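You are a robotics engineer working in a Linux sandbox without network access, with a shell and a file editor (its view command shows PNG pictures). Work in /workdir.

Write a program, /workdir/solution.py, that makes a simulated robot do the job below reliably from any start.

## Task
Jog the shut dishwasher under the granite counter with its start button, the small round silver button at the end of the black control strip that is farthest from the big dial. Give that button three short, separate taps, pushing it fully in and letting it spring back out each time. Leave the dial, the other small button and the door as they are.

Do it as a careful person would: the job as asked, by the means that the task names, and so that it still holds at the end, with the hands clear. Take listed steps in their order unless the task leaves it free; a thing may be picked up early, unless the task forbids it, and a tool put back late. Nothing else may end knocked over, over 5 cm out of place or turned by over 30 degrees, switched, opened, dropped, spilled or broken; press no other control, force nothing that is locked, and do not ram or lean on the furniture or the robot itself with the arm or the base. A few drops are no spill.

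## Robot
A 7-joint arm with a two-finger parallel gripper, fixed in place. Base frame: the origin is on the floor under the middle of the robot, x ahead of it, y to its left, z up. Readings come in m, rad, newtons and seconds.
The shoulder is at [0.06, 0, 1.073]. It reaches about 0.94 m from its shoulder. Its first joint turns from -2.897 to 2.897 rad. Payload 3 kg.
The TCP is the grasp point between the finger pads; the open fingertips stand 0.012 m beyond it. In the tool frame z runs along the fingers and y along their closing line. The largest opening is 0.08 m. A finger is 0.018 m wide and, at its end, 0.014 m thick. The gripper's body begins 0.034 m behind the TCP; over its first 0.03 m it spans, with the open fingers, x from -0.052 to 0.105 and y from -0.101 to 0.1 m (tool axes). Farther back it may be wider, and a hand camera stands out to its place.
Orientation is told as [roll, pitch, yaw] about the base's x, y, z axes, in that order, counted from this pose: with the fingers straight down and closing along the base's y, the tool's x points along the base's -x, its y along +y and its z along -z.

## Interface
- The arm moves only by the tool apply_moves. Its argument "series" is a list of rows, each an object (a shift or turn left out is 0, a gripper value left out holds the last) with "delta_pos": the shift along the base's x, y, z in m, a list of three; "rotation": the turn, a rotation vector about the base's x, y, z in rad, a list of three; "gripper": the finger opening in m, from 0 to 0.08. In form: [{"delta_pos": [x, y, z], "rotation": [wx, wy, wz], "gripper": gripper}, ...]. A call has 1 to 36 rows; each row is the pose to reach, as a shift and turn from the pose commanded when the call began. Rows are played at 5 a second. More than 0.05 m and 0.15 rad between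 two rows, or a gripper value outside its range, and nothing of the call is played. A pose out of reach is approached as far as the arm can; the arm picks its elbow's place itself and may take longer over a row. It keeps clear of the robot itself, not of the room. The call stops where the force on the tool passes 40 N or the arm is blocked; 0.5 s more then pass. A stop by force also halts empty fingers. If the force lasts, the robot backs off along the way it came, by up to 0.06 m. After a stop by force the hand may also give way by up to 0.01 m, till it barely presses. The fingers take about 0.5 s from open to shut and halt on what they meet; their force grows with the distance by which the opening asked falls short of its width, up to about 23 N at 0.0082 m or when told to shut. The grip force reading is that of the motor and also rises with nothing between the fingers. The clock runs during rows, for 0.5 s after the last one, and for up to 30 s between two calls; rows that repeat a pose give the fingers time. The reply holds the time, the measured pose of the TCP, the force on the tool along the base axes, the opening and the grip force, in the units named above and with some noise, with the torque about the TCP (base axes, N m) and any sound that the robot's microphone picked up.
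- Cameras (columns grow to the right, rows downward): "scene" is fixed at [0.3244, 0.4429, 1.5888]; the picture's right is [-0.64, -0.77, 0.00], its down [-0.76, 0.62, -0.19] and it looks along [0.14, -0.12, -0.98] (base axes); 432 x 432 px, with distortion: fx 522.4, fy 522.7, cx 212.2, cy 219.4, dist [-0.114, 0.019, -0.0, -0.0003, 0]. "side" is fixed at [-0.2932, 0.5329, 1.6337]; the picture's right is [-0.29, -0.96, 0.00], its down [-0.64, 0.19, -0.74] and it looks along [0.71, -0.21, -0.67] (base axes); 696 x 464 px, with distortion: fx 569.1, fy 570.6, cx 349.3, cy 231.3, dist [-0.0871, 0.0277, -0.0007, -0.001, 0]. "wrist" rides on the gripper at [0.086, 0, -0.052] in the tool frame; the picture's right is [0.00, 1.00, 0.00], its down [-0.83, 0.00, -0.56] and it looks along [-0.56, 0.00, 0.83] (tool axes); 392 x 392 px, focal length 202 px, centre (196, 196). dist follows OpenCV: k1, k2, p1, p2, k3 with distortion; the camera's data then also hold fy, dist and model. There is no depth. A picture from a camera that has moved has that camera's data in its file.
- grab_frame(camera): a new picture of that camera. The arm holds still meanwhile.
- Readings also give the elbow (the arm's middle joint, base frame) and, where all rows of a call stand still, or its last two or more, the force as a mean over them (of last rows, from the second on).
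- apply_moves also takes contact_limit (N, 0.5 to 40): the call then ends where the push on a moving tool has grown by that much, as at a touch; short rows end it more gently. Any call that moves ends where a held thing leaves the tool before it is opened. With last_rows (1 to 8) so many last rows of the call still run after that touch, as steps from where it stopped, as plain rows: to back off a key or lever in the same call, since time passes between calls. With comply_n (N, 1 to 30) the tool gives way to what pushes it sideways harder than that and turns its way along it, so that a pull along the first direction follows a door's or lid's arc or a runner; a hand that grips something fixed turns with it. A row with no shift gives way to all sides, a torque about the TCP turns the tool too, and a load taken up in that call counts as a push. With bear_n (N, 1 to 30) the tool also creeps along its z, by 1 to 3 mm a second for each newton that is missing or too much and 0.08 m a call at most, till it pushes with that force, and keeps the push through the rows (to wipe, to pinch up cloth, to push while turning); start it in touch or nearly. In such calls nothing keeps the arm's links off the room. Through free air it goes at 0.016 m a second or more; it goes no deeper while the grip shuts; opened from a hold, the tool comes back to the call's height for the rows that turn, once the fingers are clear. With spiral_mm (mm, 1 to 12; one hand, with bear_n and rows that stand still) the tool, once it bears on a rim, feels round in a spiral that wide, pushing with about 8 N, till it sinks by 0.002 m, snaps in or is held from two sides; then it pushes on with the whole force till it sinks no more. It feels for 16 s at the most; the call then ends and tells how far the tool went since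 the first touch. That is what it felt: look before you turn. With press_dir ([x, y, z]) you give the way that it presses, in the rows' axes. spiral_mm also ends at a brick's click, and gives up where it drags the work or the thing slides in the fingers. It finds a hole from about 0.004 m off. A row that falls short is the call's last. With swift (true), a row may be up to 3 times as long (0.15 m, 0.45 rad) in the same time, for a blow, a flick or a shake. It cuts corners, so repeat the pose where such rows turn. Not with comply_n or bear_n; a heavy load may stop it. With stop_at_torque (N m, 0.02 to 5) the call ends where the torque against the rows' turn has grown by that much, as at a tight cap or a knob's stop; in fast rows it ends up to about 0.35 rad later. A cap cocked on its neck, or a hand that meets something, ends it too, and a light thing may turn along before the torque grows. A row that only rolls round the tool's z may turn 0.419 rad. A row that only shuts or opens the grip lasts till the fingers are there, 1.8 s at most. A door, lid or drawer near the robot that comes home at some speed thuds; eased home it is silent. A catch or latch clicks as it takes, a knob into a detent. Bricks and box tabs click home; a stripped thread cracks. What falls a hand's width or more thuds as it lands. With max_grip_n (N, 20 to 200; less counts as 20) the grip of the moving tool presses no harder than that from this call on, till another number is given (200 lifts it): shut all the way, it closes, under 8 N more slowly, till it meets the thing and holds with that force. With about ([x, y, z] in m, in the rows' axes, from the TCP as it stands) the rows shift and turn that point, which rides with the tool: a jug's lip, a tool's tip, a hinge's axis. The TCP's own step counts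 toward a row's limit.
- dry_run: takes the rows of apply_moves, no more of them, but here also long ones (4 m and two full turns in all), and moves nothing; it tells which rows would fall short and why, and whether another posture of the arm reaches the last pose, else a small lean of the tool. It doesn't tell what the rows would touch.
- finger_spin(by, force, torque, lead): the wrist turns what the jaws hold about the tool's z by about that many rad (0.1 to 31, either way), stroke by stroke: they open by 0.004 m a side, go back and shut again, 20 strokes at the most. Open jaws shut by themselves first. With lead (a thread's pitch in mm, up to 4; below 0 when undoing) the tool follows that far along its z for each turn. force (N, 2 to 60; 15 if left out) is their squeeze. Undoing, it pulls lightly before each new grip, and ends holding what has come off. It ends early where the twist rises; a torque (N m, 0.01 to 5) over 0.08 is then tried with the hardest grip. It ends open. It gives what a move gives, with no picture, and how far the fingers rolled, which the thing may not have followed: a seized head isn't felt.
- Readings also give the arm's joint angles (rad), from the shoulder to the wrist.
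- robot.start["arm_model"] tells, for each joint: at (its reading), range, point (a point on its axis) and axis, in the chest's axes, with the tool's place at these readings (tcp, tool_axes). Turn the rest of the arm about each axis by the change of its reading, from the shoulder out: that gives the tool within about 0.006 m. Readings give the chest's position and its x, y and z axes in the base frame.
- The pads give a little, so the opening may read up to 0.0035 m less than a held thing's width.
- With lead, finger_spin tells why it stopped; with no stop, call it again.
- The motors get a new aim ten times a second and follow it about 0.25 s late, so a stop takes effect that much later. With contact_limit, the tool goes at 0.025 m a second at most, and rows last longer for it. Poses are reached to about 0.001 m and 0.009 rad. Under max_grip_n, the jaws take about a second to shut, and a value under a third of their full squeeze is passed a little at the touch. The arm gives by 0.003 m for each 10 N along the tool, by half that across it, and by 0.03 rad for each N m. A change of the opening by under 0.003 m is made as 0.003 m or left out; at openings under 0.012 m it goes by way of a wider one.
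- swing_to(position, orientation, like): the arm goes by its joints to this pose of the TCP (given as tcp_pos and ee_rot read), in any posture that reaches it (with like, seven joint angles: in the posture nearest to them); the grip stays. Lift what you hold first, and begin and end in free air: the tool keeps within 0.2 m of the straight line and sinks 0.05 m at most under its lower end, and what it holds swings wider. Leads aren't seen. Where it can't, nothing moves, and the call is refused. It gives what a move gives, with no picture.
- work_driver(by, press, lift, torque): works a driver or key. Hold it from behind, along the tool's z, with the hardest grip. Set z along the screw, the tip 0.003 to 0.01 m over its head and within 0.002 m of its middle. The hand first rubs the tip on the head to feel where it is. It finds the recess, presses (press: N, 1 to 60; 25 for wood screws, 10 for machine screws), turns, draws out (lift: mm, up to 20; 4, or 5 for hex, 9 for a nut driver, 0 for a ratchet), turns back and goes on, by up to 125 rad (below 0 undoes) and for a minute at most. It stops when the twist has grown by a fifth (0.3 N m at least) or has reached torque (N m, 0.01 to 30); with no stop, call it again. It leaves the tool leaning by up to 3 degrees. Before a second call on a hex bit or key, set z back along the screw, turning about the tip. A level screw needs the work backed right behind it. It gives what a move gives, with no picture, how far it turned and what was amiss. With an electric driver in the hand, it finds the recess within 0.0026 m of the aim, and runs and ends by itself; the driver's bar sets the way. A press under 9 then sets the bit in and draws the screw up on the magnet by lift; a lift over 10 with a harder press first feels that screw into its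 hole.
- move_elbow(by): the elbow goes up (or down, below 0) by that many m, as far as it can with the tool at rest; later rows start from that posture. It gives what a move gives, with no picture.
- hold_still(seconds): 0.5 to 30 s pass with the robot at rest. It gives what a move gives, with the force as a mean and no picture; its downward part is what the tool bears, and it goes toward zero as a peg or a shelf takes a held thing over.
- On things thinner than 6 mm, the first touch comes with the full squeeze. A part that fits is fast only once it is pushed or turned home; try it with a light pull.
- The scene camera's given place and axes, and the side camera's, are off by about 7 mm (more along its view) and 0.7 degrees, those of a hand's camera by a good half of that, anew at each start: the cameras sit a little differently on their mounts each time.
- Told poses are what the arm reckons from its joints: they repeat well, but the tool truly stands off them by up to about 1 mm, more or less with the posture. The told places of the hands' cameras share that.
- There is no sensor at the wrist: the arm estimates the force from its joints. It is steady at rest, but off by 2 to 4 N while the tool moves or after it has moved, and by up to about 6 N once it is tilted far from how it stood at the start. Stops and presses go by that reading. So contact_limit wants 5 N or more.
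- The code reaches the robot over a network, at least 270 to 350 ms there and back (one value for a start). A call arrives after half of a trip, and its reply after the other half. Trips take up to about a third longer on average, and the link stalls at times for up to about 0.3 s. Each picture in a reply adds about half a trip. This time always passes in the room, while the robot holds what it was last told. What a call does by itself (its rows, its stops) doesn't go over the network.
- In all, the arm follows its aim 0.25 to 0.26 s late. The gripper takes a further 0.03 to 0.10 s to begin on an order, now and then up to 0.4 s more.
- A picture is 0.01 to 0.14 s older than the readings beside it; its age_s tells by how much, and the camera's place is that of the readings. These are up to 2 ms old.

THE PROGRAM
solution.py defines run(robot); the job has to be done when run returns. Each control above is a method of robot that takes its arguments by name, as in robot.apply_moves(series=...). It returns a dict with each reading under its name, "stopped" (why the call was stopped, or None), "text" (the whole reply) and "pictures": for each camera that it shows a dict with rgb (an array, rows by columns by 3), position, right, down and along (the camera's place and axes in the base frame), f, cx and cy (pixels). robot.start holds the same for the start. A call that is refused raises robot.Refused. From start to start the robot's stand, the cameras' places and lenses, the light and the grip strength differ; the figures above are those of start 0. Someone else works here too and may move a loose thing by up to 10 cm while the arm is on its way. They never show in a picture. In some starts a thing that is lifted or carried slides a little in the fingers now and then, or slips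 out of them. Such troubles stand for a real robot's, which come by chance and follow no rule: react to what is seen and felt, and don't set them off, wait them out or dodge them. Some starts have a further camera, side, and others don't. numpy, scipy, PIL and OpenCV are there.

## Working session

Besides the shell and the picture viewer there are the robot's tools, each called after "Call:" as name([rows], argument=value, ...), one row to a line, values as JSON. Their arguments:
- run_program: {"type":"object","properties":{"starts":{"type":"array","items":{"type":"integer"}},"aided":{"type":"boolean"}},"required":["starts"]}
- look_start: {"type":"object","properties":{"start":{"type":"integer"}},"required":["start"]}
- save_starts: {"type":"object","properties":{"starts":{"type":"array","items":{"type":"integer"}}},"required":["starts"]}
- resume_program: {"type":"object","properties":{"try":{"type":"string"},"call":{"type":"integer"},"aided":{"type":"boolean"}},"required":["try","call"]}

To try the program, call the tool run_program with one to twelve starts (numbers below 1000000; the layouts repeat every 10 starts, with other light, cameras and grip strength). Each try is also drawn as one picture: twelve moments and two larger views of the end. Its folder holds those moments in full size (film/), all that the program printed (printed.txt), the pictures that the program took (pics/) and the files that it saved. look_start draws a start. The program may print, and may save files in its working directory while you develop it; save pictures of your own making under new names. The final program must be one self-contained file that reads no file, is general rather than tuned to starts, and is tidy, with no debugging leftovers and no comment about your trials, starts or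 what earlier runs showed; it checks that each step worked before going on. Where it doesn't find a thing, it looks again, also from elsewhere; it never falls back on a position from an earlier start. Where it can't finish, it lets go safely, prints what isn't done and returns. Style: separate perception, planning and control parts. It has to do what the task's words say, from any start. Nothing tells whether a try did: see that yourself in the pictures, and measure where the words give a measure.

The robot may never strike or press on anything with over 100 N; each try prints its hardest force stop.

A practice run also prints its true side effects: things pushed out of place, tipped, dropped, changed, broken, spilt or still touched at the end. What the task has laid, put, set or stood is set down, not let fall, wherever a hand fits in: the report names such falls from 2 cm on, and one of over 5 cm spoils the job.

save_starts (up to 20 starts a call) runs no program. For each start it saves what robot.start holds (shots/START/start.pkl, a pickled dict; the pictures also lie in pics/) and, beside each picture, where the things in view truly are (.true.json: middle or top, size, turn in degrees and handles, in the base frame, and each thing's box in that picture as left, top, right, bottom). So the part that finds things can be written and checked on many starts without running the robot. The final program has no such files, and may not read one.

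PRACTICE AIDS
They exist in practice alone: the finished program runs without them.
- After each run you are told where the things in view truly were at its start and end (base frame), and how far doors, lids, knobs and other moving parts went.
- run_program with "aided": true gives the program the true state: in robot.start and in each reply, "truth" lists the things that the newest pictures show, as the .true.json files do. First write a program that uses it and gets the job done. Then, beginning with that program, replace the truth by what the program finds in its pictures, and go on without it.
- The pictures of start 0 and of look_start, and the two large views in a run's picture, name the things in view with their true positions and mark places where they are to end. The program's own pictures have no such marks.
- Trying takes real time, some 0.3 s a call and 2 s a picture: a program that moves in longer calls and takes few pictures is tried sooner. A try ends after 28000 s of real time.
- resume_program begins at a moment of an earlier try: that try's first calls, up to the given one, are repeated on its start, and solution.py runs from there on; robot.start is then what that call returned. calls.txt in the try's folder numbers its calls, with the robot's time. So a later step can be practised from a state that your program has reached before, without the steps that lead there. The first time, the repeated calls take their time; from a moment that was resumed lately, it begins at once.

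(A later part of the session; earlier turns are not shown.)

Call:
run_program(starts=[14], aided=true)

```text
start 14: the program ran to its end; ended at 23 s after 18 calls; force stops 0; side effects: none; picture: runs/003_start14/film.png
truly, at the start (base frame, m): dishwasher start button middle [0.687, 0.353, 0.791], slid to -0.0 (shut 0.0, open 0.002)
truly, at the end (base frame, m): dishwasher start button middle [0.687, 0.353, 0.791], slid to -0.0 (shut 0.0, open 0.002); cereal bowl middle [0.85, 0.46, 0.954], turned 180.0 degrees; dishwasher door middle [0.725, 0.593, 0.477], turned to -0.0 degrees (shut 0.0, open 88.0)
truly, parts that move: dishwasher start button slides from 0 (shut) to 2 (open) mm: -0 at the start, -0 to -0 on the way, -0 at the end; dishwasher program dial turns from 0 (shut) to 240 (open) degrees: 0 at the start, 0 to 0 on the way, 0 at the end; dishwasher power button slides from 0 (shut) to 2 (open) mm: -0 at the start, -0 to -0 on the way, -0 at the end; dishwasher door turns from 0 (shut) to 88 (open) degrees: -0 at the start, -0 to -0 on the way, -0 at the end
p_z': [0.92, 0.988]}, {'name': 'dishwasher door', 'centre': [0.725, 0.593, 0.477], 'handles': [[0.643, 0.593, 0.705]], 'moves': 'turns', 'axis': [0.0, -1.0, 0.0], 'pivot': [0.72, 0.593, 0.108], 'now': -0.0, 'shut_open': [0.0, 88.0]}]
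GO [0.635 0.353 0.791] 
 time: 21.9
tcp_pos: [0.6349, 0.3523, 0.7911]
ee_rot: [0.036, 1.571, -3.1]
contact_force: [-3.4, -2.4, -0.9]
ft_torque: [-0.05, 0.02, 0.61]
width: 0.0
grip_force: 17.3
joint angles: [0.843, 0.874, -0.11, 1.939, -2.334, 1.274, -0.178]
elbow: [0.2632, 0.214, 1.2129]
joints allow a turn about the tool's z of: [2.618, -3.665]
chest position: [0.0001, -0.0, 1.0731]
chest axes: [[1.0, 0.0, 0.0], [0.0, 1.0, 0.0], [0.0, 0.0, 1.0]] []
SHOT ['stopped', 'text', 'taken', 'truth', 'pictures'] taken [{'name': 'dishwasher start button', 'centre': [0.687, 0.353, 0.791], 'handles': [[0.685, 0.353, 0.791]], 'moves': 'slides', 'axis': [1.0, 0.0, 0.0], 'now': -0.0, 'shut_open': [0.0, 0.002]}, {'name': 'cereal bowl', 'centre': [0.85, 0.46, 0.954], 'size': [0.15, 0.148, 0.068], 'yaw': 180.0, 'tilt': 0, 'foot_top_z': [0.92, 0.988]}, {'name': 'dishwasher door', 'centre': [0.725, 0.593, 0.477], 'handles': [[0.643, 0.593, 0.705]], 'moves': 'turns', 'axis': [0.0, -1.0, 0.0], 'pivot': [0.72, 0.593, 0.108], 'now': -0.0, 'shut_open': [0.0, 88.0]}]
SHOT ['stopped', 'text', 'taken', 'truth', 'pictures'] taken [{'name': 'dishwasher start button', 'centre': [0.687, 0.353, 0.791], 'handles': [[0.685, 0.353, 0.791]], 'moves': 'slides', 'axis': [1.0, 0.0, 0.0], 'now': -0.0, 'shut_open': [0.0, 0.002]}, {'name': 'cereal bowl', 'centre': [0.85, 0.46, 0.954], 'size': [0.15, 0.148, 0.068], 'yaw': 180.0, 'tilt': 0, 'foot_top_z': [0.92, 0.988]}, {'name': 'dishwasher door', 'centre': [0.725, 0.593, 0.477], 'handles': [[0.643, 0.593, 0.705]], 'moves': 'turns', 'axis': [0.0, -1.0, 0.0], 'pivot': [0.72, 0.593, 0.108], 'now': -0.0, 'shut_open': [0.0, 88.0]}]
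SHOT ['stopped', 'text', 'taken', 'truth', 'pictures'] taken [{'name': 'dishwasher start button', 'centre': [0.687, 0.353, 0.791], 'handles': [[0.685, 0.353, 0.791]], 'moves': 'slides', 'axis': [1.0, 0.0, 0.0], 'now': -0.0, 'shut_open': [0.0, 0.002]}, {'name': 'cereal bowl', 'centre': [0.85, 0.46, 0.954], 'size': [0.15, 0.148, 0.068], 'yaw': 180.0, 'tilt': 0, 'foot_top_z': [0.92, 0.988]}, {'name': 'dishwasher door', 'centre': [0.725, 0.593, 0.477], 'handles': [[0.643, 0.593, 0.705]], 'moves': 'turns', 'axis': [0.0, -1.0, 0.0], 'pivot': [0.72, 0.593, 0.108], 'now': -0.0, 'shut_open': [0.0, 88.0]}]
```

```bash
cd /workdir; ls runs/003_start14 runs/003_start14/pics; grep -v SHOT runs/003_start14/printed.txt | grep -v chest; python3 -c "
import cv2,glob,numpy as np
f=sorted(glob.glob('runs/003_start14/pics/*wrist.png'));ims=[cv2.resize(cv2.imread(x),None,fx=1.3,fy=1.3,interpolation=cv2.INTER_CUBIC) for x in f]
while len(ims)%4: ims.append(ims[0]*0)
cv2.imwrite('dev/a.png',np.vstack([np.hstack(ims[k:k+4]) for k in range(0,len(ims),4)]))"
```

```text
runs/003_start14:
calls.txt
film
film.png
pics
printed.txt
shots.pkl
solution.py

runs/003_start14/pics:
000_scene.json
000_scene.png
000_side.json
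000_side.png
000_wrist.json
000_wrist.png
004_wrist.json
004_wrist.png
006_wrist.json
006_wrist.png
008_wrist.json
008_wrist.png
011_wrist.json
011_wrist.png
013_wrist.json
013_wrist.png
016_wrist.json
016_wrist.png
017_side.json
017_side.png
019_wrist.json
019_wrist.png
020_side.json
020_side.png
021_scene.json
021_scene.png
GO [0.33 0.33 0.97] 
 time: 3.7
tcp_pos: [0.3297, 0.3301, 0.9699]
ee_rot: [0.005, 0.002, 1.573]
contact_force: [-1.8, 0.5, 1.0]
ft_torque: [0.07, -0.09, 0.15]
width: 0.0
grip_force: 17.1
joint angles: [1.033, -0.211, -0.15, 2.592, -0.04, 0.764, -0.658]
elbow: [0.0781, 0.005, 1.3991]
joints allow a turn about the tool's z of: [2.793, -3.665]
GO [0.33 0.35 0.92] 
 time: 8.6
tcp_pos: [0.3297, 0.3502, 0.9199]
ee_rot: [-0.182, 1.571, -2.969]
contact_force: [-2.9, -1.7, -0.7]
ft_torque: [0.1, -0.22, 0.63]
width: 0.0
grip_force: 17.5
joint angles: [1.033, 0.164, 0.236, 2.812, -2.225, 1.496, -0.157]
elbow: [0.11, 0.1221, 1.3721]
joints allow a turn about the tool's z of: [2.094, -3.491]
GO [0.3  0.47 0.9 ] 
 time: 10.8
tcp_pos: [0.3009, 0.4702, 0.8998]
ee_rot: [1.334, 1.571, -1.631]
contact_force: [-1.0, -2.3, -1.0]
ft_torque: [0.11, -0.32, 0.61]
width: 0.0
grip_force: 17.3
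joint angles: [1.199, 0.461, 0.269, 2.382, -1.897, 1.585, -0.335]
elbow: [0.1158, 0.205, 1.3209]
joints allow a turn about the tool's z of: [2.443, -3.316]
GO [0.485 0.453 0.821] 
 time: 13.6
tcp_pos: [0.4847, 0.4522, 0.8212]
ee_rot: [0.916, 1.571, -2.223]
contact_force: [-4.3, -0.8, -0.4]
ft_torque: [0.17, -0.05, 0.56]
width: 0.0
grip_force: 17.5
joint angles: [1.021, 0.768, 0.079, 2.054, -2.058, 1.466, -0.309]
elbow: [0.2002, 0.2409, 1.2432]
joints allow a turn about the tool's z of: [2.443, -3.316]
GO [0.565 0.413 0.791] 
 time: 15.7
tcp_pos: [0.5654, 0.4129, 0.7907]
ee_rot: [0.855, 1.571, -2.292]
contact_force: [-2.8, -1.1, 0.6]
ft_torque: [-0.14, -0.37, 0.62]
width: 0.0
grip_force: 16.9
joint angles: [0.932, 0.866, -0.01, 1.957, -2.183, 1.375, -0.255]
elbow: [0.2359, 0.235, 1.2152]
joints allow a turn about the tool's z of: [2.793, -3.491]
GO [0.565 0.293 0.791] 
 time: 17.7
tcp_pos: [0.5644, 0.2932, 0.7916]
ee_rot: [-0.401, 1.571, 2.74]
contact_force: [-0.9, -1.1, -0.4]
ft_torque: [0.26, 0.02, 0.54]
width: 0.0
grip_force: 17.0
joint angles: [0.887, 0.756, -0.11, 2.241, -2.325, 1.414, -0.054]
elbow: [0.242, 0.2079, 1.247]
joints allow a turn about the tool's z of: [2.618, -4.014]
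GO [0.605 0.353 0.791] 
 time: 19.5
tcp_pos: [0.6054, 0.3535, 0.7909]
ee_rot: [0.147, 1.571, -2.998]
contact_force: [-2.5, -2.5, -0.1]
ft_torque: [-0.14, -0.03, 0.57]
width: 0.0
grip_force: 17.4
joint angles: [0.873, 0.843, -0.089, 2.012, -2.293, 1.326, -0.169]
elbow: [0.2521, 0.218, 1.2219]
joints allow a turn about the tool's z of: [2.618, -3.665]
GO [0.635 0.353 0.791] 
 time: 21.9
tcp_pos: [0.6349, 0.3523, 0.7911]
ee_rot: [0.036, 1.571, -3.1]
contact_force: [-3.4, -2.4, -0.9]
ft_torque: [-0.05, 0.02, 0.61]
width: 0.0
grip_force: 17.3
joint angles: [0.843, 0.874, -0.11, 1.939, -2.334, 1.274, -0.178]
elbow: [0.2632, 0.214, 1.2129]
joints allow a turn about the tool's z of: [2.618, -3.665]
```

View /workdir/dev/a.png

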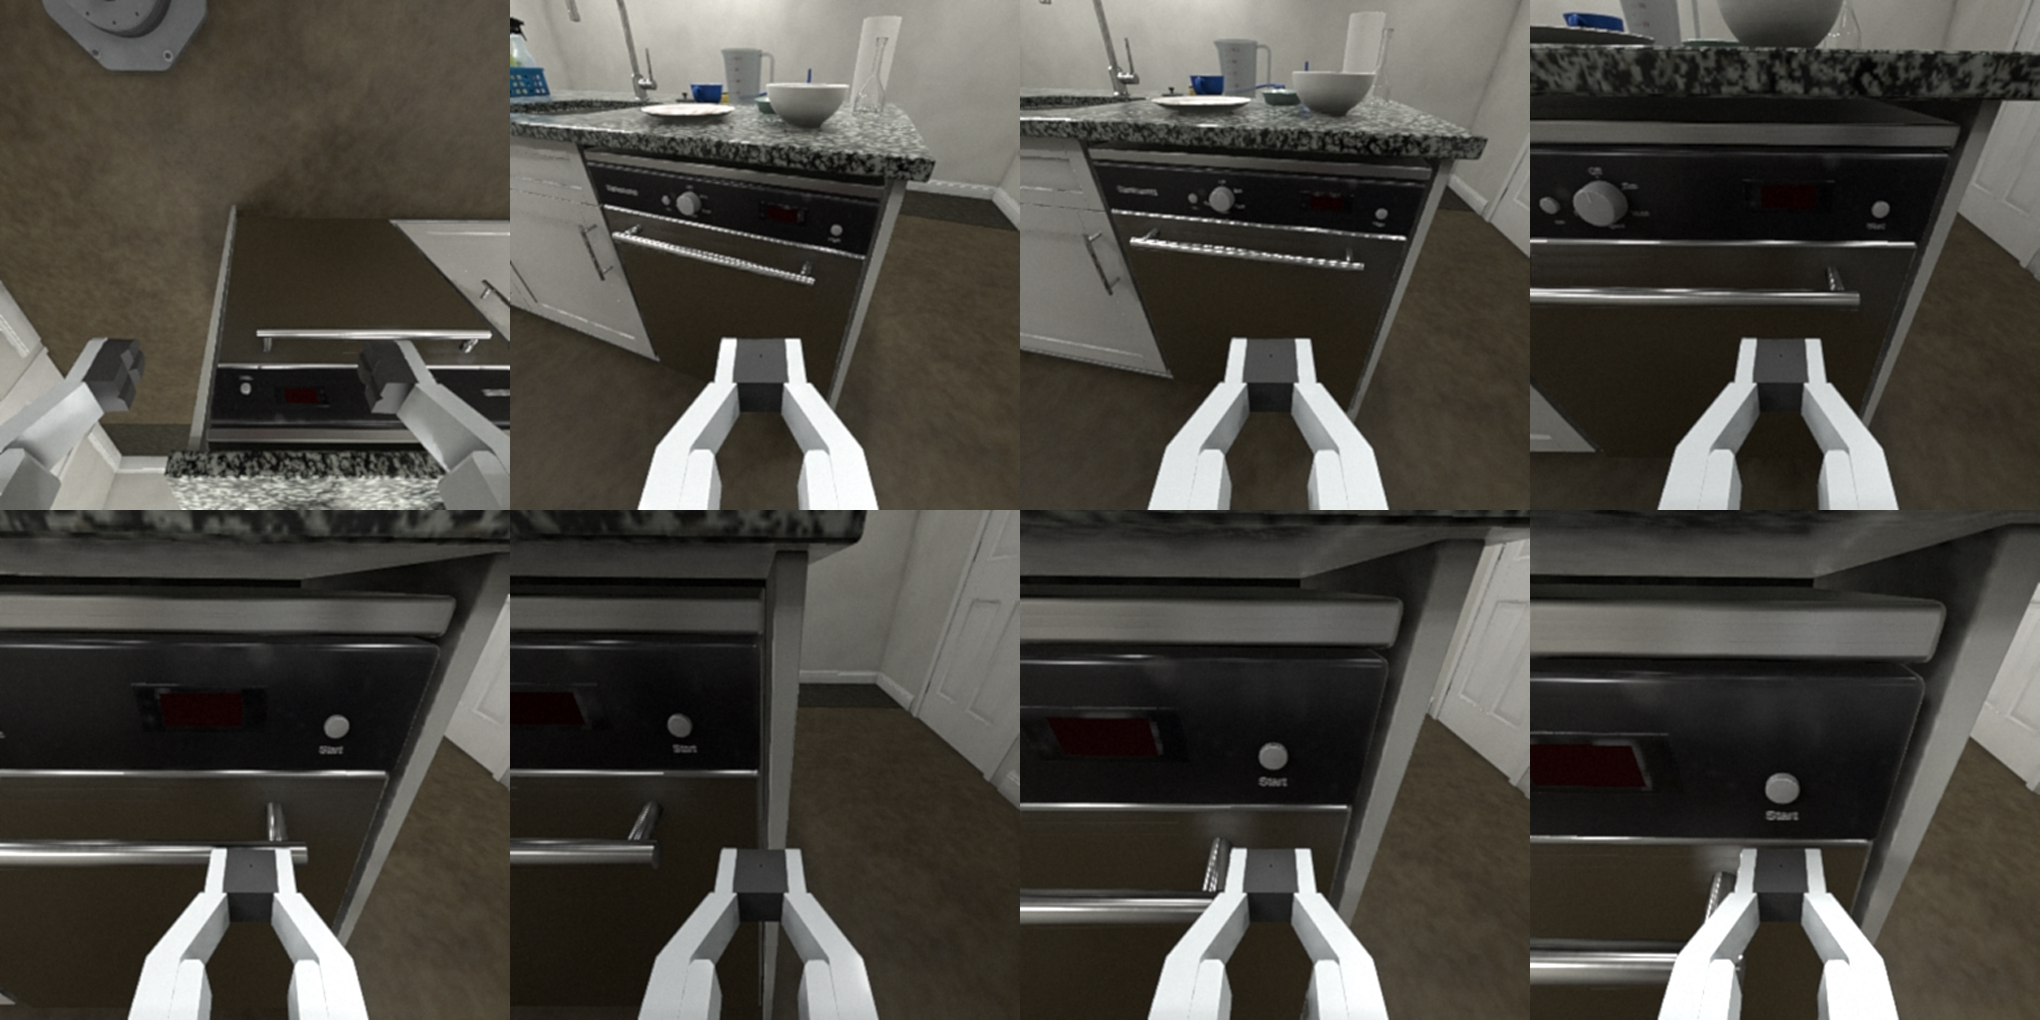

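View /workdir/runs/003_start14/film.png

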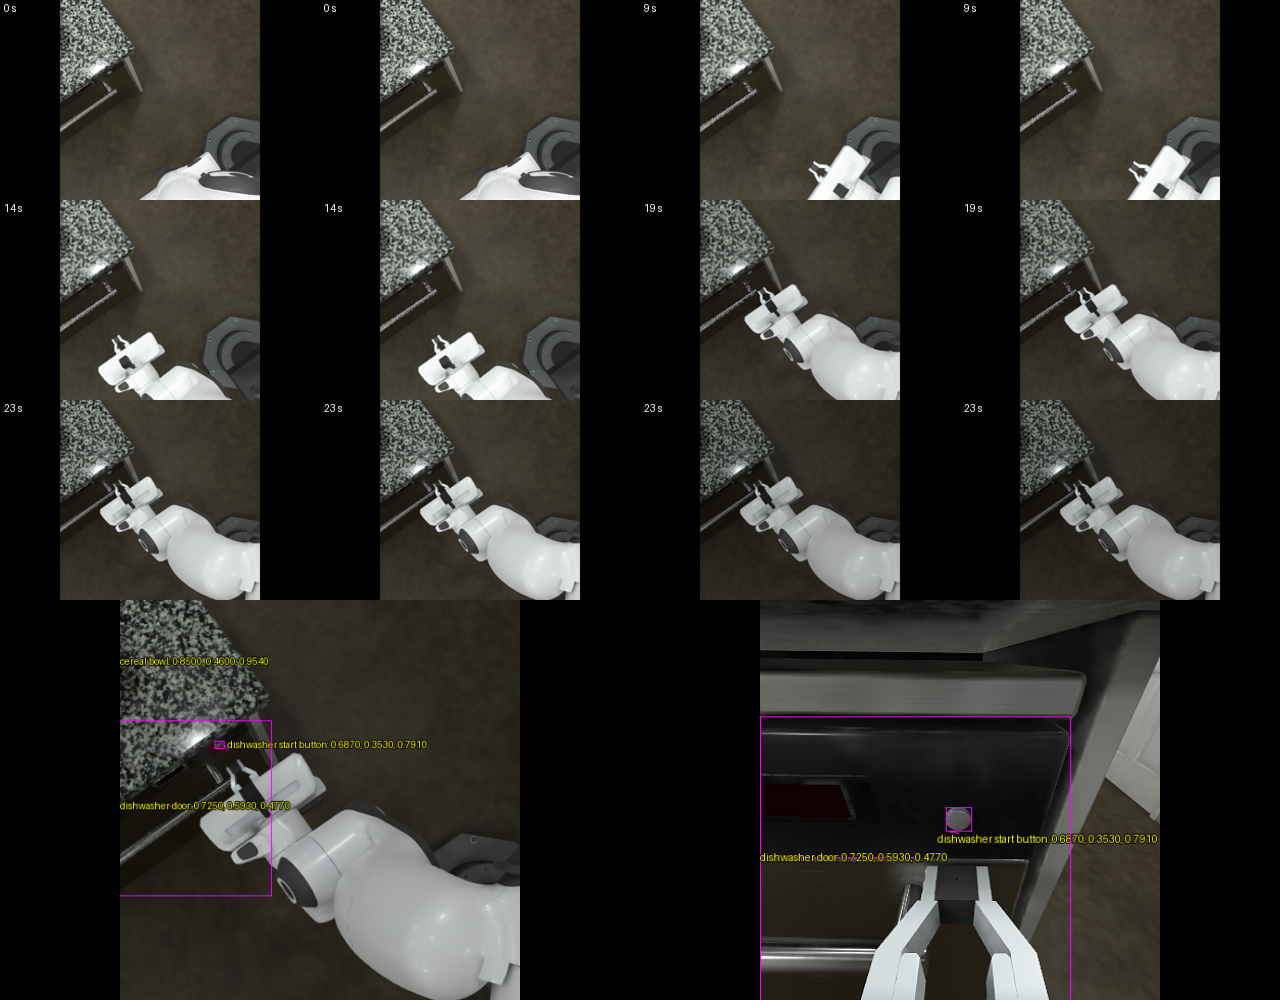

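```bash
cd /workdir; cat runs/003_start14/calls.txt; cp solution.py dev/explore1.py; cat > solution.py <<'E'
import pickle, numpy as np
def run(robot):
    def mv(dx,**k):
        row=dict(delta_pos=[dx,0,0])
        r=robot.apply_moves(series=[row]*4,**k)
        extra=[l for l in r['text'].split('\n') if l.split(':')[0] not in ('time','tcp_pos','ee_rot','contact_force','ft_torque','width','grip_force','joint angles','elbow','chest position','chest axes',"joints allow a turn about the tool's z of")]
        print(r['time'],r['tcp_pos'],r['contact_force'],r['stopped'],[(t['now'],t['centre'][0]) for t in r.get('truth',[]) if 'start' in t['name']],extra)
        return r
    r=mv(0.02);r=mv(0.012);print(list(r))
    robot.grab_frame(camera='side');robot.grab_frame(camera='wrist')
    mv(0.004)
    for i in range(20):
        r=mv(0.0005)
        if abs(r['contact_force'][0])>18:break
    g=robot.grab_frame(camera='side');print(g['truth'][0]);robot.grab_frame(camera='wrist')
    for i in range(10): r=mv(-0.001)
    mv(-0.03)
E
```

```text
1 3.7 s apply_moves
2 8.6 s apply_moves
3 8.9 s grab_frame
4 10.8 s apply_moves
5 11.1 s grab_frame
6 13.6 s apply_moves
7 13.8 s grab_frame
8 15.7 s apply_moves
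9 16.0 s grab_frame
10 17.7 s apply_moves
11 18.0 s grab_frame
12 19.5 s apply_moves
13 19.8 s grab_frame
14 20.2 s grab_frame
15 21.9 s apply_moves
16 22.2 s grab_frame
17 22.6 s grab_frame
18 23.0 s grab_frame
```

Call:
resume_program(try="003_start14", call=18, aided=true)

```text
start 14: the program ran to its end; ended at 79 s after 38 calls; force stops 0; side effects: dishwasher start was pressed out of turn; picture: runs/004_start14/film.png
truly, at the start (base frame, m): dishwasher start button middle [0.687, 0.353, 0.791], slid to -0.0 (shut 0.0, open 0.002)
truly, at the end (base frame, m): dishwasher start button middle [0.687, 0.353, 0.791], slid to -0.0 (shut 0.0, open 0.002); cereal bowl middle [0.85, 0.46, 0.954], turned 180.0 degrees; dishwasher door middle [0.725, 0.593, 0.477], turned to -0.0 degrees (shut 0.0, open 88.0)
truly, parts that move: dishwasher start button slides from 0 (shut) to 2 (open) mm: -0 at the start, -0 to 2 on the way, -0 at the end; dishwasher door turns from 0 (shut) to 88 (open) degrees: -0 at the start, -0 to -0 on the way, -0 at the end
9, 0.689)] ['mean force: [-5.25, -2.96, -0.32]']
46.0 [0.6752, 0.3529, 0.7914] [-6.3, -3.4, 0.1] None [(0.002, 0.689)] ['mean force: [-6.25, -3.3, -0.03]']
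47.6 [0.6752, 0.3529, 0.7914] [-6.2, -3.3, -0.3] None [(0.002, 0.689)] ['mean force: [-6.28, -3.24, 0.01]']
49.2 [0.6752, 0.3529, 0.7914] [-8.1, -2.9, 0.3] None [(0.002, 0.689)] ['mean force: [-8.05, -2.78, 0.47]']
50.8 [0.6752, 0.3529, 0.7914] [-8.0, -2.6, 0.5] None [(0.002, 0.689)] ['mean force: [-8.04, -2.73, 0.43]']
52.4 [0.6753, 0.3529, 0.7914] [-9.8, -4.6, 1.2] None [(0.002, 0.689)] ['mean force: [-9.93, -4.72, 1.25]']
54.0 [0.6753, 0.3529, 0.7914] [-11.3, -4.2, 1.6] None [(0.002, 0.689)] ['mean force: [-11.54, -4.17, 1.66]']
55.6 [0.6753, 0.3529, 0.7914] [-11.5, -4.3, 1.6] None [(0.002, 0.689)] ['mean force: [-11.52, -4.18, 1.68]']
57.1 [0.6753, 0.3529, 0.7914] [-14.9, -5.4, 2.8] None [(0.002, 0.689)] ['mean force: [-14.99, -5.49, 2.86]']
58.7 [0.6753, 0.3529, 0.7914] [-14.9, -5.4, 2.8] None [(0.002, 0.689)] ['mean force: [-15.0, -5.46, 2.89]']
60.3 [0.6753, 0.3529, 0.7914] [-15.0, -5.5, 2.9] None [(0.002, 0.689)] ['mean force: [-15.02, -5.46, 2.85]']
{'name': 'dishwasher start button', 'centre': [0.689, 0.353, 0.791], 'handles': [[0.687, 0.353, 0.791]], 'moves': 'slides', 'axis': [1.0, 0.0, 0.0], 'now': 0.002, 'shut_open': [0.0, 0.002]}
62.7 [0.6753, 0.3529, 0.7914] [-14.9, -5.4, 3.0] None [(0.002, 0.689)] ['mean force: [-14.97, -5.38, 2.84]']
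64.3 [0.6753, 0.3529, 0.7914] [-11.8, -4.2, 1.7] None [(0.002, 0.689)] ['mean force: [-11.6, -4.11, 1.7]']
65.9 [0.6753, 0.3529, 0.7914] [-10.1, -4.5, 1.4] None [(0.002, 0.689)] ['mean force: [-10.0, -4.57, 1.29]']
67.4 [0.6752, 0.3529, 0.7914] [-8.1, -2.8, 0.6] None [(0.002, 0.689)] ['mean force: [-8.08, -2.63, 0.5]']
69.0 [0.6752, 0.3529, 0.7914] [-6.4, -3.1, 0.1] None [(0.002, 0.689)] ['mean force: [-6.46, -3.13, 0.09]']
70.7 [0.6745, 0.353, 0.7914] [-4.1, -1.7, -0.7] None [(0.0014, 0.688)] ['mean force: [-4.26, -1.9, -0.79]']
72.2 [0.6735, 0.3529, 0.7914] [-3.3, -1.4, -0.9] None [(0.0005, 0.687)] ['mean force: [-3.43, -1.33, -0.9]']
73.8 [0.673, 0.3529, 0.7914] [-2.8, -1.2, -0.8] None [(-0.0, 0.687)] ['mean force: [-2.88, -1.3, -0.85]']
75.4 [0.6718, 0.3527, 0.7914] [-2.1, -1.5, -0.7] None [(-0.0, 0.687)] ['mean force: [-1.99, -1.59, -0.59]']
77.0 [0.6709, 0.3533, 0.7914] [-1.4, -1.3, -0.9] None [(-0.0, 0.687)] ['mean force: [-1.6, -1.48, -0.83]']
78.6 [0.6408, 0.3529, 0.7911] [-1.7, -2.2, 0.0] None [(-0.0, 0.687)] ['mean force: [-2.18, -2.12, 0.22]']
```

```bash
cd /workdir; head -18 runs/004_start14/printed.txt; ls runs/004_start14/pics; python3 -c "
import cv2,glob,numpy as np
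f=sorted(glob.glob('runs/004_start14/pics/*side.png'))[-1];g=sorted(glob.glob('runs/004_start14/pics/*wrist.png'))[-2:]
a=cv2.resize(cv2.imread(f),None,fx=2,fy=2,interpolation=cv2.INTER_CUBIC)
b=np.vstack([cv2.resize(cv2.imread(x),(464,464)) for x in g])
cv2.imwrite('dev/a.png',np.hstack([a,b]))"
```

```text
24.8 [0.6548, 0.353, 0.7913] [-1.2, -0.8, -0.6] None [(-0.0, 0.687)] ['mean force: [-1.36, -0.98, -0.88]']
26.3 [0.6667, 0.3528, 0.7913] [-1.9, -1.4, -0.4] None [(-0.0, 0.687)] ['mean force: [-1.69, -1.24, -0.76]']
['stopped', 'text', 'time', 'tcp_pos', 'ee_rot', 'contact_force', 'mean force', 'ft_torque', 'width', 'grip_force', 'joint angles', 'elbow', "joints allow a turn about the tool's z of", 'chest position', 'chest axes', 'truth', 'pictures']
28.7 [0.6706, 0.3527, 0.7916] [-2.3, -1.6, -0.7] None [(-0.0, 0.687)] ['mean force: [-2.15, -1.66, -0.53]']
30.3 [0.6706, 0.3527, 0.7915] [-2.2, -1.6, -0.5] None [(-0.0, 0.687)] ['mean force: [-2.21, -1.64, -0.54]']
31.9 [0.6721, 0.3529, 0.7912] [-2.5, -1.8, -0.6] None [(-0.0, 0.687)] ['mean force: [-2.59, -1.79, -0.57]']
33.4 [0.6721, 0.3529, 0.7913] [-2.6, -1.8, -0.6] None [(-0.0, 0.687)] ['mean force: [-2.61, -1.82, -0.58]']
35.0 [0.6721, 0.3529, 0.7913] [-2.6, -1.8, -0.6] None [(-0.0, 0.687)] ['mean force: [-2.63, -1.74, -0.53]']
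36.6 [0.6733, 0.3532, 0.7916] [-4.0, -1.1, 0.0] None [(0.0002, 0.687)] ['mean force: [-3.78, -1.34, 0.13]']
38.2 [0.6733, 0.3531, 0.7915] [-3.7, -1.1, 0.0] None [(0.0002, 0.687)] ['mean force: [-3.74, -1.21, 0.0]']
39.8 [0.6738, 0.3527, 0.7915] [-4.0, -1.0, -0.5] None [(0.0006, 0.687)] ['mean force: [-4.08, -0.68, -0.34]']
41.3 [0.6743, 0.3528, 0.7913] [-5.0, -2.6, -0.1] None [(0.0014, 0.688)] ['mean force: [-4.95, -2.25, 0.15]', 'heard: click']
42.9 [0.6743, 0.3529, 0.7913] [-5.0, -3.0, -0.2] None [(0.0014, 0.688)] ['mean force: [-4.94, -2.89, -0.08]']
44.5 [0.6748, 0.3529, 0.7913] [-5.1, -2.9, -0.2] None [(0.0019, 0.689)] ['mean force: [-5.25, -2.96, -0.32]']
46.0 [0.6752, 0.3529, 0.7914] [-6.3, -3.4, 0.1] None [(0.002, 0.689)] ['mean force: [-6.25, -3.3, -0.03]']
47.6 [0.6752, 0.3529, 0.7914] [-6.2, -3.3, -0.3] None [(0.002, 0.689)] ['mean force: [-6.28, -3.24, 0.01]']
49.2 [0.6752, 0.3529, 0.7914] [-8.1, -2.9, 0.3] None [(0.002, 0.689)] ['mean force: [-8.05, -2.78, 0.47]']
50.8 [0.6752, 0.3529, 0.7914] [-8.0, -2.6, 0.5] None [(0.002, 0.689)] ['mean force: [-8.04, -2.73, 0.43]']
022_scene.json
022_scene.png
025_side.json
025_side.png
026_wrist.json
026_wrist.png
054_side.json
054_side.png
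055_wrist.json
055_wrist.png
```

View /workdir/dev/a.png

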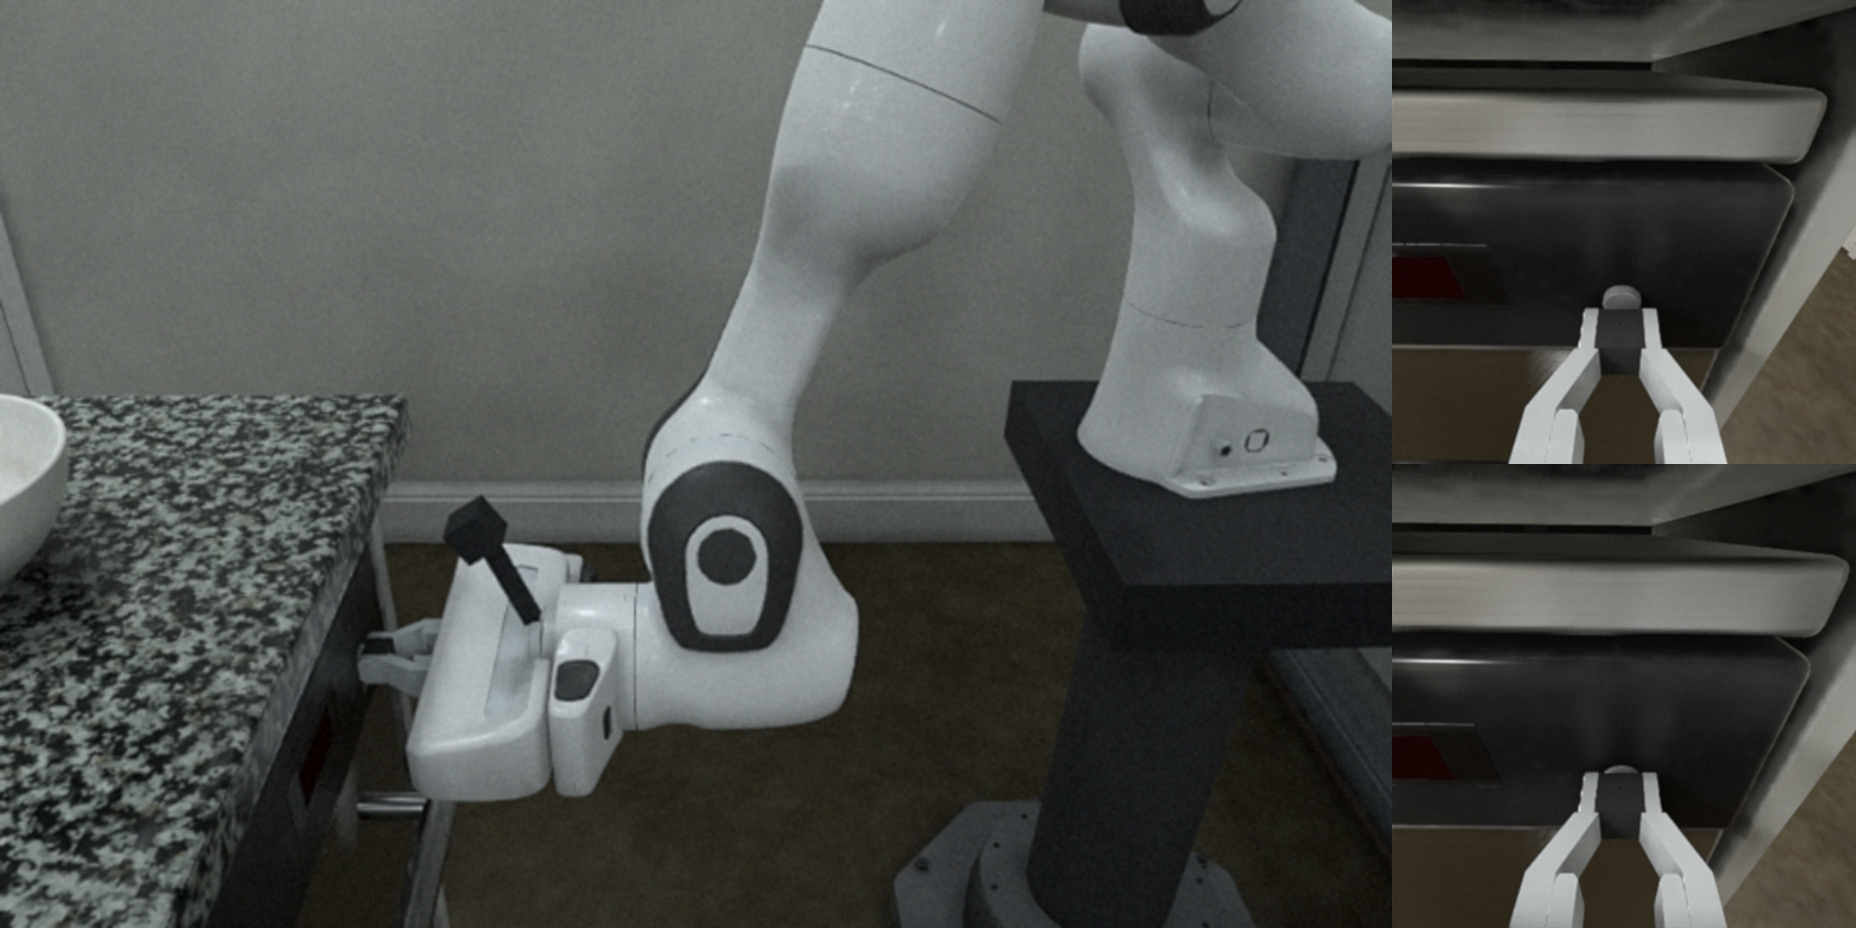

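```bash
cd /workdir; cat > solution.py <<'E'
import pickle, numpy as np
def run(robot):
    def show(r):
        extra=[l for l in r['text'].split('\n') if l.split(':')[0] not in ('time','tcp_pos','ee_rot','contact_force','ft_torque','width','grip_force','joint angles','elbow','chest position','chest axes',"joints allow a turn about the tool's z of")]
        print(r['time'],r['tcp_pos'],r['contact_force'],r['stopped'],[(t['now'],t['centre'][0]) for t in r.get('truth',[]) if 'start' in t['name']],extra,r.get('heard'),list(r['pictures']))
        return r
    def mv(xs,**k):
        return show(robot.apply_moves(series=[dict(delta_pos=[dx,0,0]) for dx in xs],**k))
    mv([0.014,0.028,0.028])
    mv([0.0])
    for i in range(3):
        r=mv([0.005,0.01,0.015,0.02,0.025,0.013],contact_limit=7,last_rows=1)
        r=mv([0.0])
    mv([-0.03])
E
```

```text
(no output)
```

Call:
resume_program(try="003_start14", call=18, aided=true)

```text
start 14: the program ran to its end; ended at 37 s after 9 calls; force stops 0; side effects: none; picture: runs/005_start14/film.png
truly, at the start (base frame, m): dishwasher start button middle [0.687, 0.353, 0.791], slid to -0.0 (shut 0.0, open 0.002)
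truly, at the end (base frame, m): dishwasher start button middle [0.687, 0.353, 0.791], slid to -0.0 (shut 0.0, open 0.002); cereal bowl middle [0.85, 0.46, 0.954], turned 180.0 degrees; dishwasher door middle [0.725, 0.593, 0.477], turned to -0.0 degrees (shut 0.0, open 88.0)
truly, parts that move: dishwasher start button slides from 0 (shut) to 2 (open) mm: -0 at the start, -0 to -0 on the way, -0 at the end; dishwasher door turns from 0 (shut) to 88 (open) degrees: -0 at the start, -0 to -0 on the way, -0 at the end
24.6 [0.6628, 0.3526, 0.7906] [-1.4, -0.8, -0.7] None [(-0.0, 0.687)] [] None []
25.5 [0.6628, 0.3526, 0.7907] [-1.5, -0.9, -0.7] None [(-0.0, 0.687)] ['mean force: [-1.46, -0.78, -0.52]'] None []
27.9 [0.6632, 0.3528, 0.791] [-2.2, -2.8, -0.6] None [(-0.0, 0.687)] ['a touch in row 5; it went on from row 6', 'heard: click'] click []
28.9 [0.6631, 0.3528, 0.7909] [-2.0, -2.8, -0.5] None [(-0.0, 0.687)] ['mean force: [-2.07, -2.64, -0.56]'] None []
31.3 [0.6632, 0.3531, 0.7912] [-1.5, -2.4, -1.1] None [(-0.0, 0.687)] ['a touch in row 4; it went on from row 6', 'heard: click'] click []
32.2 [0.6632, 0.353, 0.791] [-1.8, -2.7, -1.2] None [(-0.0, 0.687)] ['mean force: [-1.75, -2.58, -1.15]'] None []
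34.6 [0.6634, 0.3529, 0.7913] [-1.2, -2.3, -0.9] None [(-0.0, 0.687)] ['a touch in row 4; it went on from row 6', 'heard: click'] click []
35.6 [0.6631, 0.3529, 0.791] [-1.3, -2.4, -1.3] None [(-0.0, 0.687)] ['mean force: [-1.34, -2.43, -1.16]'] None []
36.5 [0.6329, 0.3527, 0.7921] [-1.4, -1.9, -1.1] None [(-0.0, 0.687)] [] None []
```

```bash
cd /workdir; cat > solution.py <<'E'
import pickle, numpy as np
def run(robot):
    T=[23.0]
    def mv(tag,xs,**k):
        r=robot.apply_moves(series=[dict(delta_pos=[dx,0,0]) for dx in xs],**k)
        extra=[l for l in r['text'].split('\n') if l.split(':')[0] not in ('time','tcp_pos','ee_rot','contact_force','ft_torque','width','grip_force','joint angles','elbow','chest position','chest axes',"joints allow a turn about the tool's z of",'mean force')]
        print(tag,'%.1f'%(r['time']-T[0]),r['tcp_pos'][0],r['contact_force'][0],r['stopped'],[t['now'] for t in r.get('truth',[]) if 'start' in t['name']],extra);T[0]=r['time']
        return r
    mv('idle',[0.0]);mv('idle',[0.0])
    for i in range(2):
        mv('air 4x5+1',[0.005,0.01,0.015,0.02,0.0],contact_limit=7,last_rows=1)
        mv('air 4x4.8+1',[0.0048,0.0096,0.0144,0.0192,0.0],contact_limit=7,last_rows=1)
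        mv('air 1x19.2+1',[0.0192,0.0],contact_limit=7,last_rows=1)
        mv('air 4x2+1',[0.002,0.004,0.006,0.008,0.0],contact_limit=7,last_rows=1)
    mv('go',[0.014,0.028,0.028])
    for st in (0.0048,0.0048,0.004,0.004,0.003,0.002):
        xs=[st*k for k in range(1,int(0.028/st)+1)]
        mv('tap %g'%st,xs+[xs[-1]-0.012],contact_limit=7,last_rows=1)
    xs=[0.0048*k for k in range(1,7)]
    mv('stay',xs,contact_limit=7)
    mv('back',[-0.012])
    mv('back',[-0.03])
E
```

```text
(no output)
```

Call:
resume_program(try="003_start14", call=18, aided=true)

```text
start 14: the program ran to its end; ended at 64 s after 20 calls; force stops 0; side effects: none; picture: runs/006_start14/film.png
truly, at the start (base frame, m): dishwasher start button middle [0.687, 0.353, 0.791], slid to -0.0 (shut 0.0, open 0.002)
truly, at the end (base frame, m): dishwasher start button middle [0.687, 0.353, 0.791], slid to -0.0 (shut 0.0, open 0.002); cereal bowl middle [0.85, 0.46, 0.954], turned 180.0 degrees; dishwasher door middle [0.725, 0.593, 0.477], turned to -0.0 degrees (shut 0.0, open 88.0)
truly, parts that move: dishwasher start button slides from 0 (shut) to 2 (open) mm: -0 at the start, -0 to 1.6 on the way, -0 at the end; dishwasher door turns from 0 (shut) to 88 (open) degrees: -0 at the start, -0 to -0 on the way, -0 at the end
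idle 1.1 0.635 -3.3 None [-0.0] []
idle 1.0 0.635 -3.4 None [-0.0] []
air 4x5+1 2.4 0.6345 -1.4 None [-0.0] []
air 4x4.8+1 2.4 0.635 -0.4 None [-0.0] []
air 1x19.2+1 2.3 0.6349 -1.3 None [-0.0] []
air 4x2+1 1.9 0.6347 -2.0 None [-0.0] []
air 4x5+1 2.3 0.6348 -0.6 None [-0.0] []
air 4x4.8+1 2.4 0.6351 -1.1 None [-0.0] []
air 1x19.2+1 2.3 0.6349 -0.8 None [-0.0] []
air 4x2+1 1.9 0.6349 -1.3 None [-0.0] []
go 1.4 0.6628 -1.7 None [-0.0] []
tap 0.0048 2.4 0.6633 -1.7 None [-0.0] ['a touch in row 5; it went on from row 6', 'heard: click']
tap 0.0048 2.4 0.6637 -0.3 None [-0.0] ['a touch in row 5; it went on from row 6', 'heard: click']
tap 0.004 2.6 0.6629 -0.3 None [-0.0] ['a touch in row 5; it went on from row 8', 'heard: click']
tap 0.004 2.5 0.6634 -2.0 None [-0.0] ['a touch in row 5; it went on from row 8', 'heard: click']
tap 0.003 2.7 0.6637 -0.6 None [-0.0] ['a touch in row 6; it went on from row 10', 'heard: click']
tap 0.002 3.2 0.6636 -1.4 None [-0.0] ['a touch in row 9; it went on from row 15', 'heard: click']
stay 1.7 0.6747 -3.7 stopped in row 5: the force on the tool changed by as much as was asked; the commanded pose now lies on the row's line, as far along as the tool got [0.0016] ['heard: click', "stopped in row 5: the force on the tool changed by as much as was asked; the commanded pose now lies on the row's line, as far along as the tool got"]
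back 1.0 0.6637 -1.0 None [-0.0] []
back 1.1 0.6333 -1.9 None [-0.0] []
```

```bash
cd /workdir; python3 - <<'E'
s=open('solution.py').read()
s=s[:s.index("    for i in range(2):")]+'''    mv('go',[0.014,0.028,0.028])
    xs=[0.0048*k for k in range(1,7)]
    for back in (0.004,0.004,0.012,0.012,0.04,0.04):
        r=mv('tap %g'%back,xs+[xs[-1]-back],contact_limit=7,last_rows=1)
        mv('  reset',[0.663-r['tcp_pos'][0]]*2)
    for i in range(2):
        r=mv('tap 3rows',xs+[xs[-1]-0.012]*3,contact_limit=7,last_rows=3)
    mv('back',[-0.03])
'''
open('solution.py','w').write(s)
E
```

```text
(no output)
```

Call:
resume_program(try="003_start14", call=18, aided=true)

```text
start 14: the program ran to its end; ended at 55 s after 18 calls; force stops 0; side effects: none; picture: runs/007_start14/film.png
truly, at the start (base frame, m): dishwasher start button middle [0.687, 0.353, 0.791], slid to -0.0 (shut 0.0, open 0.002)
truly, at the end (base frame, m): dishwasher start button middle [0.687, 0.353, 0.791], slid to -0.0 (shut 0.0, open 0.002); cereal bowl middle [0.85, 0.46, 0.954], turned 180.0 degrees; dishwasher door middle [0.725, 0.593, 0.477], turned to -0.0 degrees (shut 0.0, open 88.0)
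truly, parts that move: dishwasher start button slides from 0 (shut) to 2 (open) mm: -0 at the start, -0 to -0 on the way, -0 at the end; dishwasher door turns from 0 (shut) to 88 (open) degrees: -0 at the start, -0 to -0 on the way, -0 at the end
idle 1.2 0.635 -3.4 None [-0.0] []
idle 0.9 0.635 -3.4 None [-0.0] []
go 1.4 0.6629 -3.0 None [-0.0] []
tap 0.004 2.4 0.6718 -2.6 None [-0.0] ['a touch in row 5; it went on from row 7', 'heard: click']
  reset 1.2 0.6626 -0.6 None [-0.0] []
tap 0.004 2.5 0.6714 -2.6 None [-0.0] ['a touch in row 5; it went on from row 7', 'heard: click']
  reset 1.1 0.6629 -2.3 None [-0.0] []
tap 0.012 2.4 0.6627 0.3 None [-0.0] ['a touch in row 5; it went on from row 7', 'heard: click']
  reset 1.2 0.6628 0.2 None [-0.0] []
tap 0.012 2.4 0.6629 -2.5 None [-0.0] ['a touch in row 4; it went on from row 7', 'heard: click']
  reset 1.2 0.6631 -2.2 None [-0.0] []
tap 0.04 2.3 0.6356 -1.3 None [-0.0] ['a touch in row 5; it went on from row 7']
  reset 1.2 0.6626 -2.5 None [-0.0] []
tap 0.04 2.5 0.6351 -2.2 None [-0.0] ['a touch in row 5; it went on from row 7', 'heard: click']
  reset 1.2 0.6631 -2.1 None [-0.0] []
tap 3rows 2.8 0.6635 -0.3 None [-0.0] ['a touch in row 5; it went on from row 7', 'heard: click']
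tap 3rows 2.8 0.663 -1.5 None [-0.0] ['a touch in row 4; it went on from row 7', 'heard: click']
back 1.1 0.633 -2.3 None [-0.0] []
```

```bash
cd /workdir; cat > solution.py <<'E'
import pickle, numpy as np
def run(robot):
    T=[23.0]
    def mv(tag,xs,y=0,**k):
        r=robot.apply_moves(series=[dict(delta_pos=[dx,y,0]) for dx in xs],**k)
        extra=[l for l in r['text'].split('\n') if l.split(':')[0] not in ('time','tcp_pos','ee_rot','contact_force','ft_torque','width','grip_force','joint angles','elbow','chest position','chest axes',"joints allow a turn about the tool's z of",'mean force')]
        print(tag,'%.1f'%(r['time']-T[0]),r['tcp_pos'],r['contact_force'][0],[t['now'] for t in r.get('truth',[]) if 'start' in t['name']],[e[:30] for e in extra]);T[0]=r['time']
        return r
    mv('go',[0.028,0.028],y=0.028)
    r=mv('probe',[0.002*k for k in range(1,15)],contact_limit=6)
    mv('back',[-0.014]*2)
    mv('side',[0]*2,y=-0.028);mv('side',[0]*2,y=-0.028)
    r=mv('probe',[0.002*k for k in range(1,15)],contact_limit=6)
    mv('back',[0.667-r['tcp_pos'][0]]*2)
    r=mv('side',[0]*2,y=0.028)
    for d in (0.5,1,1.5,2,2.5,3,3.5):
        for k in range(2): mv('tap2 %g'%d,[0.006+d/1000]*2+[0])
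    for d in (1,1.5,2,2.5,3,3.5):
        for k in range(2): mv('tap1 %g'%d,[0.006+d/1000]*1+[0])
    for k in range(20): mv('tap2 6',[0.012]*2+[0])
    mv('back',[-0.03])
E
```

```text
(no output)
```

Call:
resume_program(try="003_start14", call=18, aided=true)

```text
start 14: the program ran to its end; ended at 97 s after 55 calls; force stops 1, the hardest at 40 N; side effects: none; picture: runs/008_start14/film.png
truly, at the start (base frame, m): dishwasher start button middle [0.687, 0.353, 0.791], slid to -0.0 (shut 0.0, open 0.002)
truly, at the end (base frame, m): dishwasher start button middle [0.687, 0.353, 0.791], slid to -0.0 (shut 0.0, open 0.002); cereal bowl middle [0.85, 0.46, 0.954], turned 180.0 degrees; dishwasher door middle [0.725, 0.593, 0.477], turned to -0.0 degrees (shut 0.0, open 88.0)
truly, parts that move: dishwasher start button slides from 0 (shut) to 2 (open) mm: -0 at the start, -0 to 1.9 on the way, -0 at the end; dishwasher door turns from 0 (shut) to 88 (open) degrees: -0 at the start, -0 to -0 on the way, -0 at the end
-1.3 [-0.0] ['heard: click']
tap2 3.5 1.3 [0.6674, 0.3531, 0.7913] -1.7 [-0.0] []
tap2 3.5 1.4 [0.667, 0.3526, 0.7904] -1.7 [-0.0] []
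tap1 1 1.2 [0.6671, 0.3531, 0.7905] -2.1 [-0.0] []
tap1 1 1.2 [0.6675, 0.3527, 0.7909] -1.0 [-0.0] []
tap1 1.5 1.1 [0.6669, 0.3528, 0.7909] -1.5 [-0.0] []
tap1 1.5 1.2 [0.6668, 0.3529, 0.7913] -1.4 [-0.0] []
tap1 2 1.2 [0.6671, 0.3523, 0.7908] -1.4 [-0.0] []
tap1 2 1.2 [0.667, 0.3524, 0.7912] -0.6 [-0.0] []
tap1 2.5 1.2 [0.6668, 0.3525, 0.7909] -1.4 [-0.0] ['heard: click']
tap1 2.5 1.1 [0.6671, 0.3526, 0.7907] -1.7 [-0.0] []
tap1 3 1.2 [0.6672, 0.3526, 0.7908] -1.6 [-0.0] ['heard: click']
tap1 3 1.2 [0.6676, 0.3525, 0.7915] -1.2 [-0.0] []
tap1 3.5 1.2 [0.6674, 0.3528, 0.7905] -1.6 [-0.0] ['heard: click']
tap1 3.5 1.1 [0.6673, 0.3526, 0.7911] -2.7 [-0.0] ['heard: click']
tap2 6 1.4 [0.6675, 0.3521, 0.7907] -1.8 [-0.0] []
tap2 6 1.4 [0.6671, 0.3523, 0.791] -2.1 [-0.0] []
tap2 6 1.4 [0.6673, 0.3521, 0.791] -1.9 [-0.0] ['heard: click']
tap2 6 1.3 [0.6671, 0.3525, 0.7903] -1.1 [-0.0] []
tap2 6 1.2 [0.6753, 0.3527, 0.7911] -4.4 [0.0012] ['stops so far: 1, the hardest a', 'stopped in row 3: the force on']
tap2 6 1.4 [0.6748, 0.3528, 0.7912] -4.3 [0.0018] ['stops so far: 1, the hardest a']
tap2 6 1.4 [0.6747, 0.3528, 0.7913] -4.1 [0.0017] ['stops so far: 1, the hardest a']
tap2 6 1.4 [0.6747, 0.3528, 0.7913] -4.2 [0.0017] ['stops so far: 1, the hardest a']
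tap2 6 1.3 [0.6746, 0.3528, 0.7912] -3.6 [0.0016] ['stops so far: 1, the hardest a']
tap2 6 1.4 [0.6748, 0.3529, 0.7912] -4.0 [0.0018] ['stops so far: 1, the hardest a']
tap2 6 1.4 [0.6748, 0.3529, 0.7912] -4.5 [0.0018] ['stops so far: 1, the hardest a']
tap2 6 1.4 [0.6746, 0.3529, 0.7912] -4.5 [0.0016] ['stops so far: 1, the hardest a']
tap2 6 1.3 [0.6745, 0.3529, 0.7912] -4.5 [0.0015] ['stops so far: 1, the hardest a']
tap2 6 1.4 [0.6748, 0.353, 0.7912] -4.5 [0.0018] ['stops so far: 1, the hardest a']
tap2 6 1.4 [0.6749, 0.353, 0.7912] -4.9 [0.0019] ['stops so far: 1, the hardest a']
tap2 6 1.4 [0.6745, 0.353, 0.7912] -4.6 [0.0015] ['stops so far: 1, the hardest a']
tap2 6 1.3 [0.6749, 0.3531, 0.7912] -4.5 [0.0019] ['stops so far: 1, the hardest a']
tap2 6 1.4 [0.6748, 0.353, 0.7911] -4.2 [0.0018] ['stops so far: 1, the hardest a']
tap2 6 1.4 [0.6747, 0.3531, 0.7911] -4.2 [0.0017] ['stops so far: 1, the hardest a']
tap2 6 1.4 [0.6745, 0.3531, 0.7911] -3.9 [0.0015] ['stops so far: 1, the hardest a']
back 0.9 [0.6455, 0.3532, 0.7915] -1.5 [-0.0] ['stops so far: 1, the hardest a']
```

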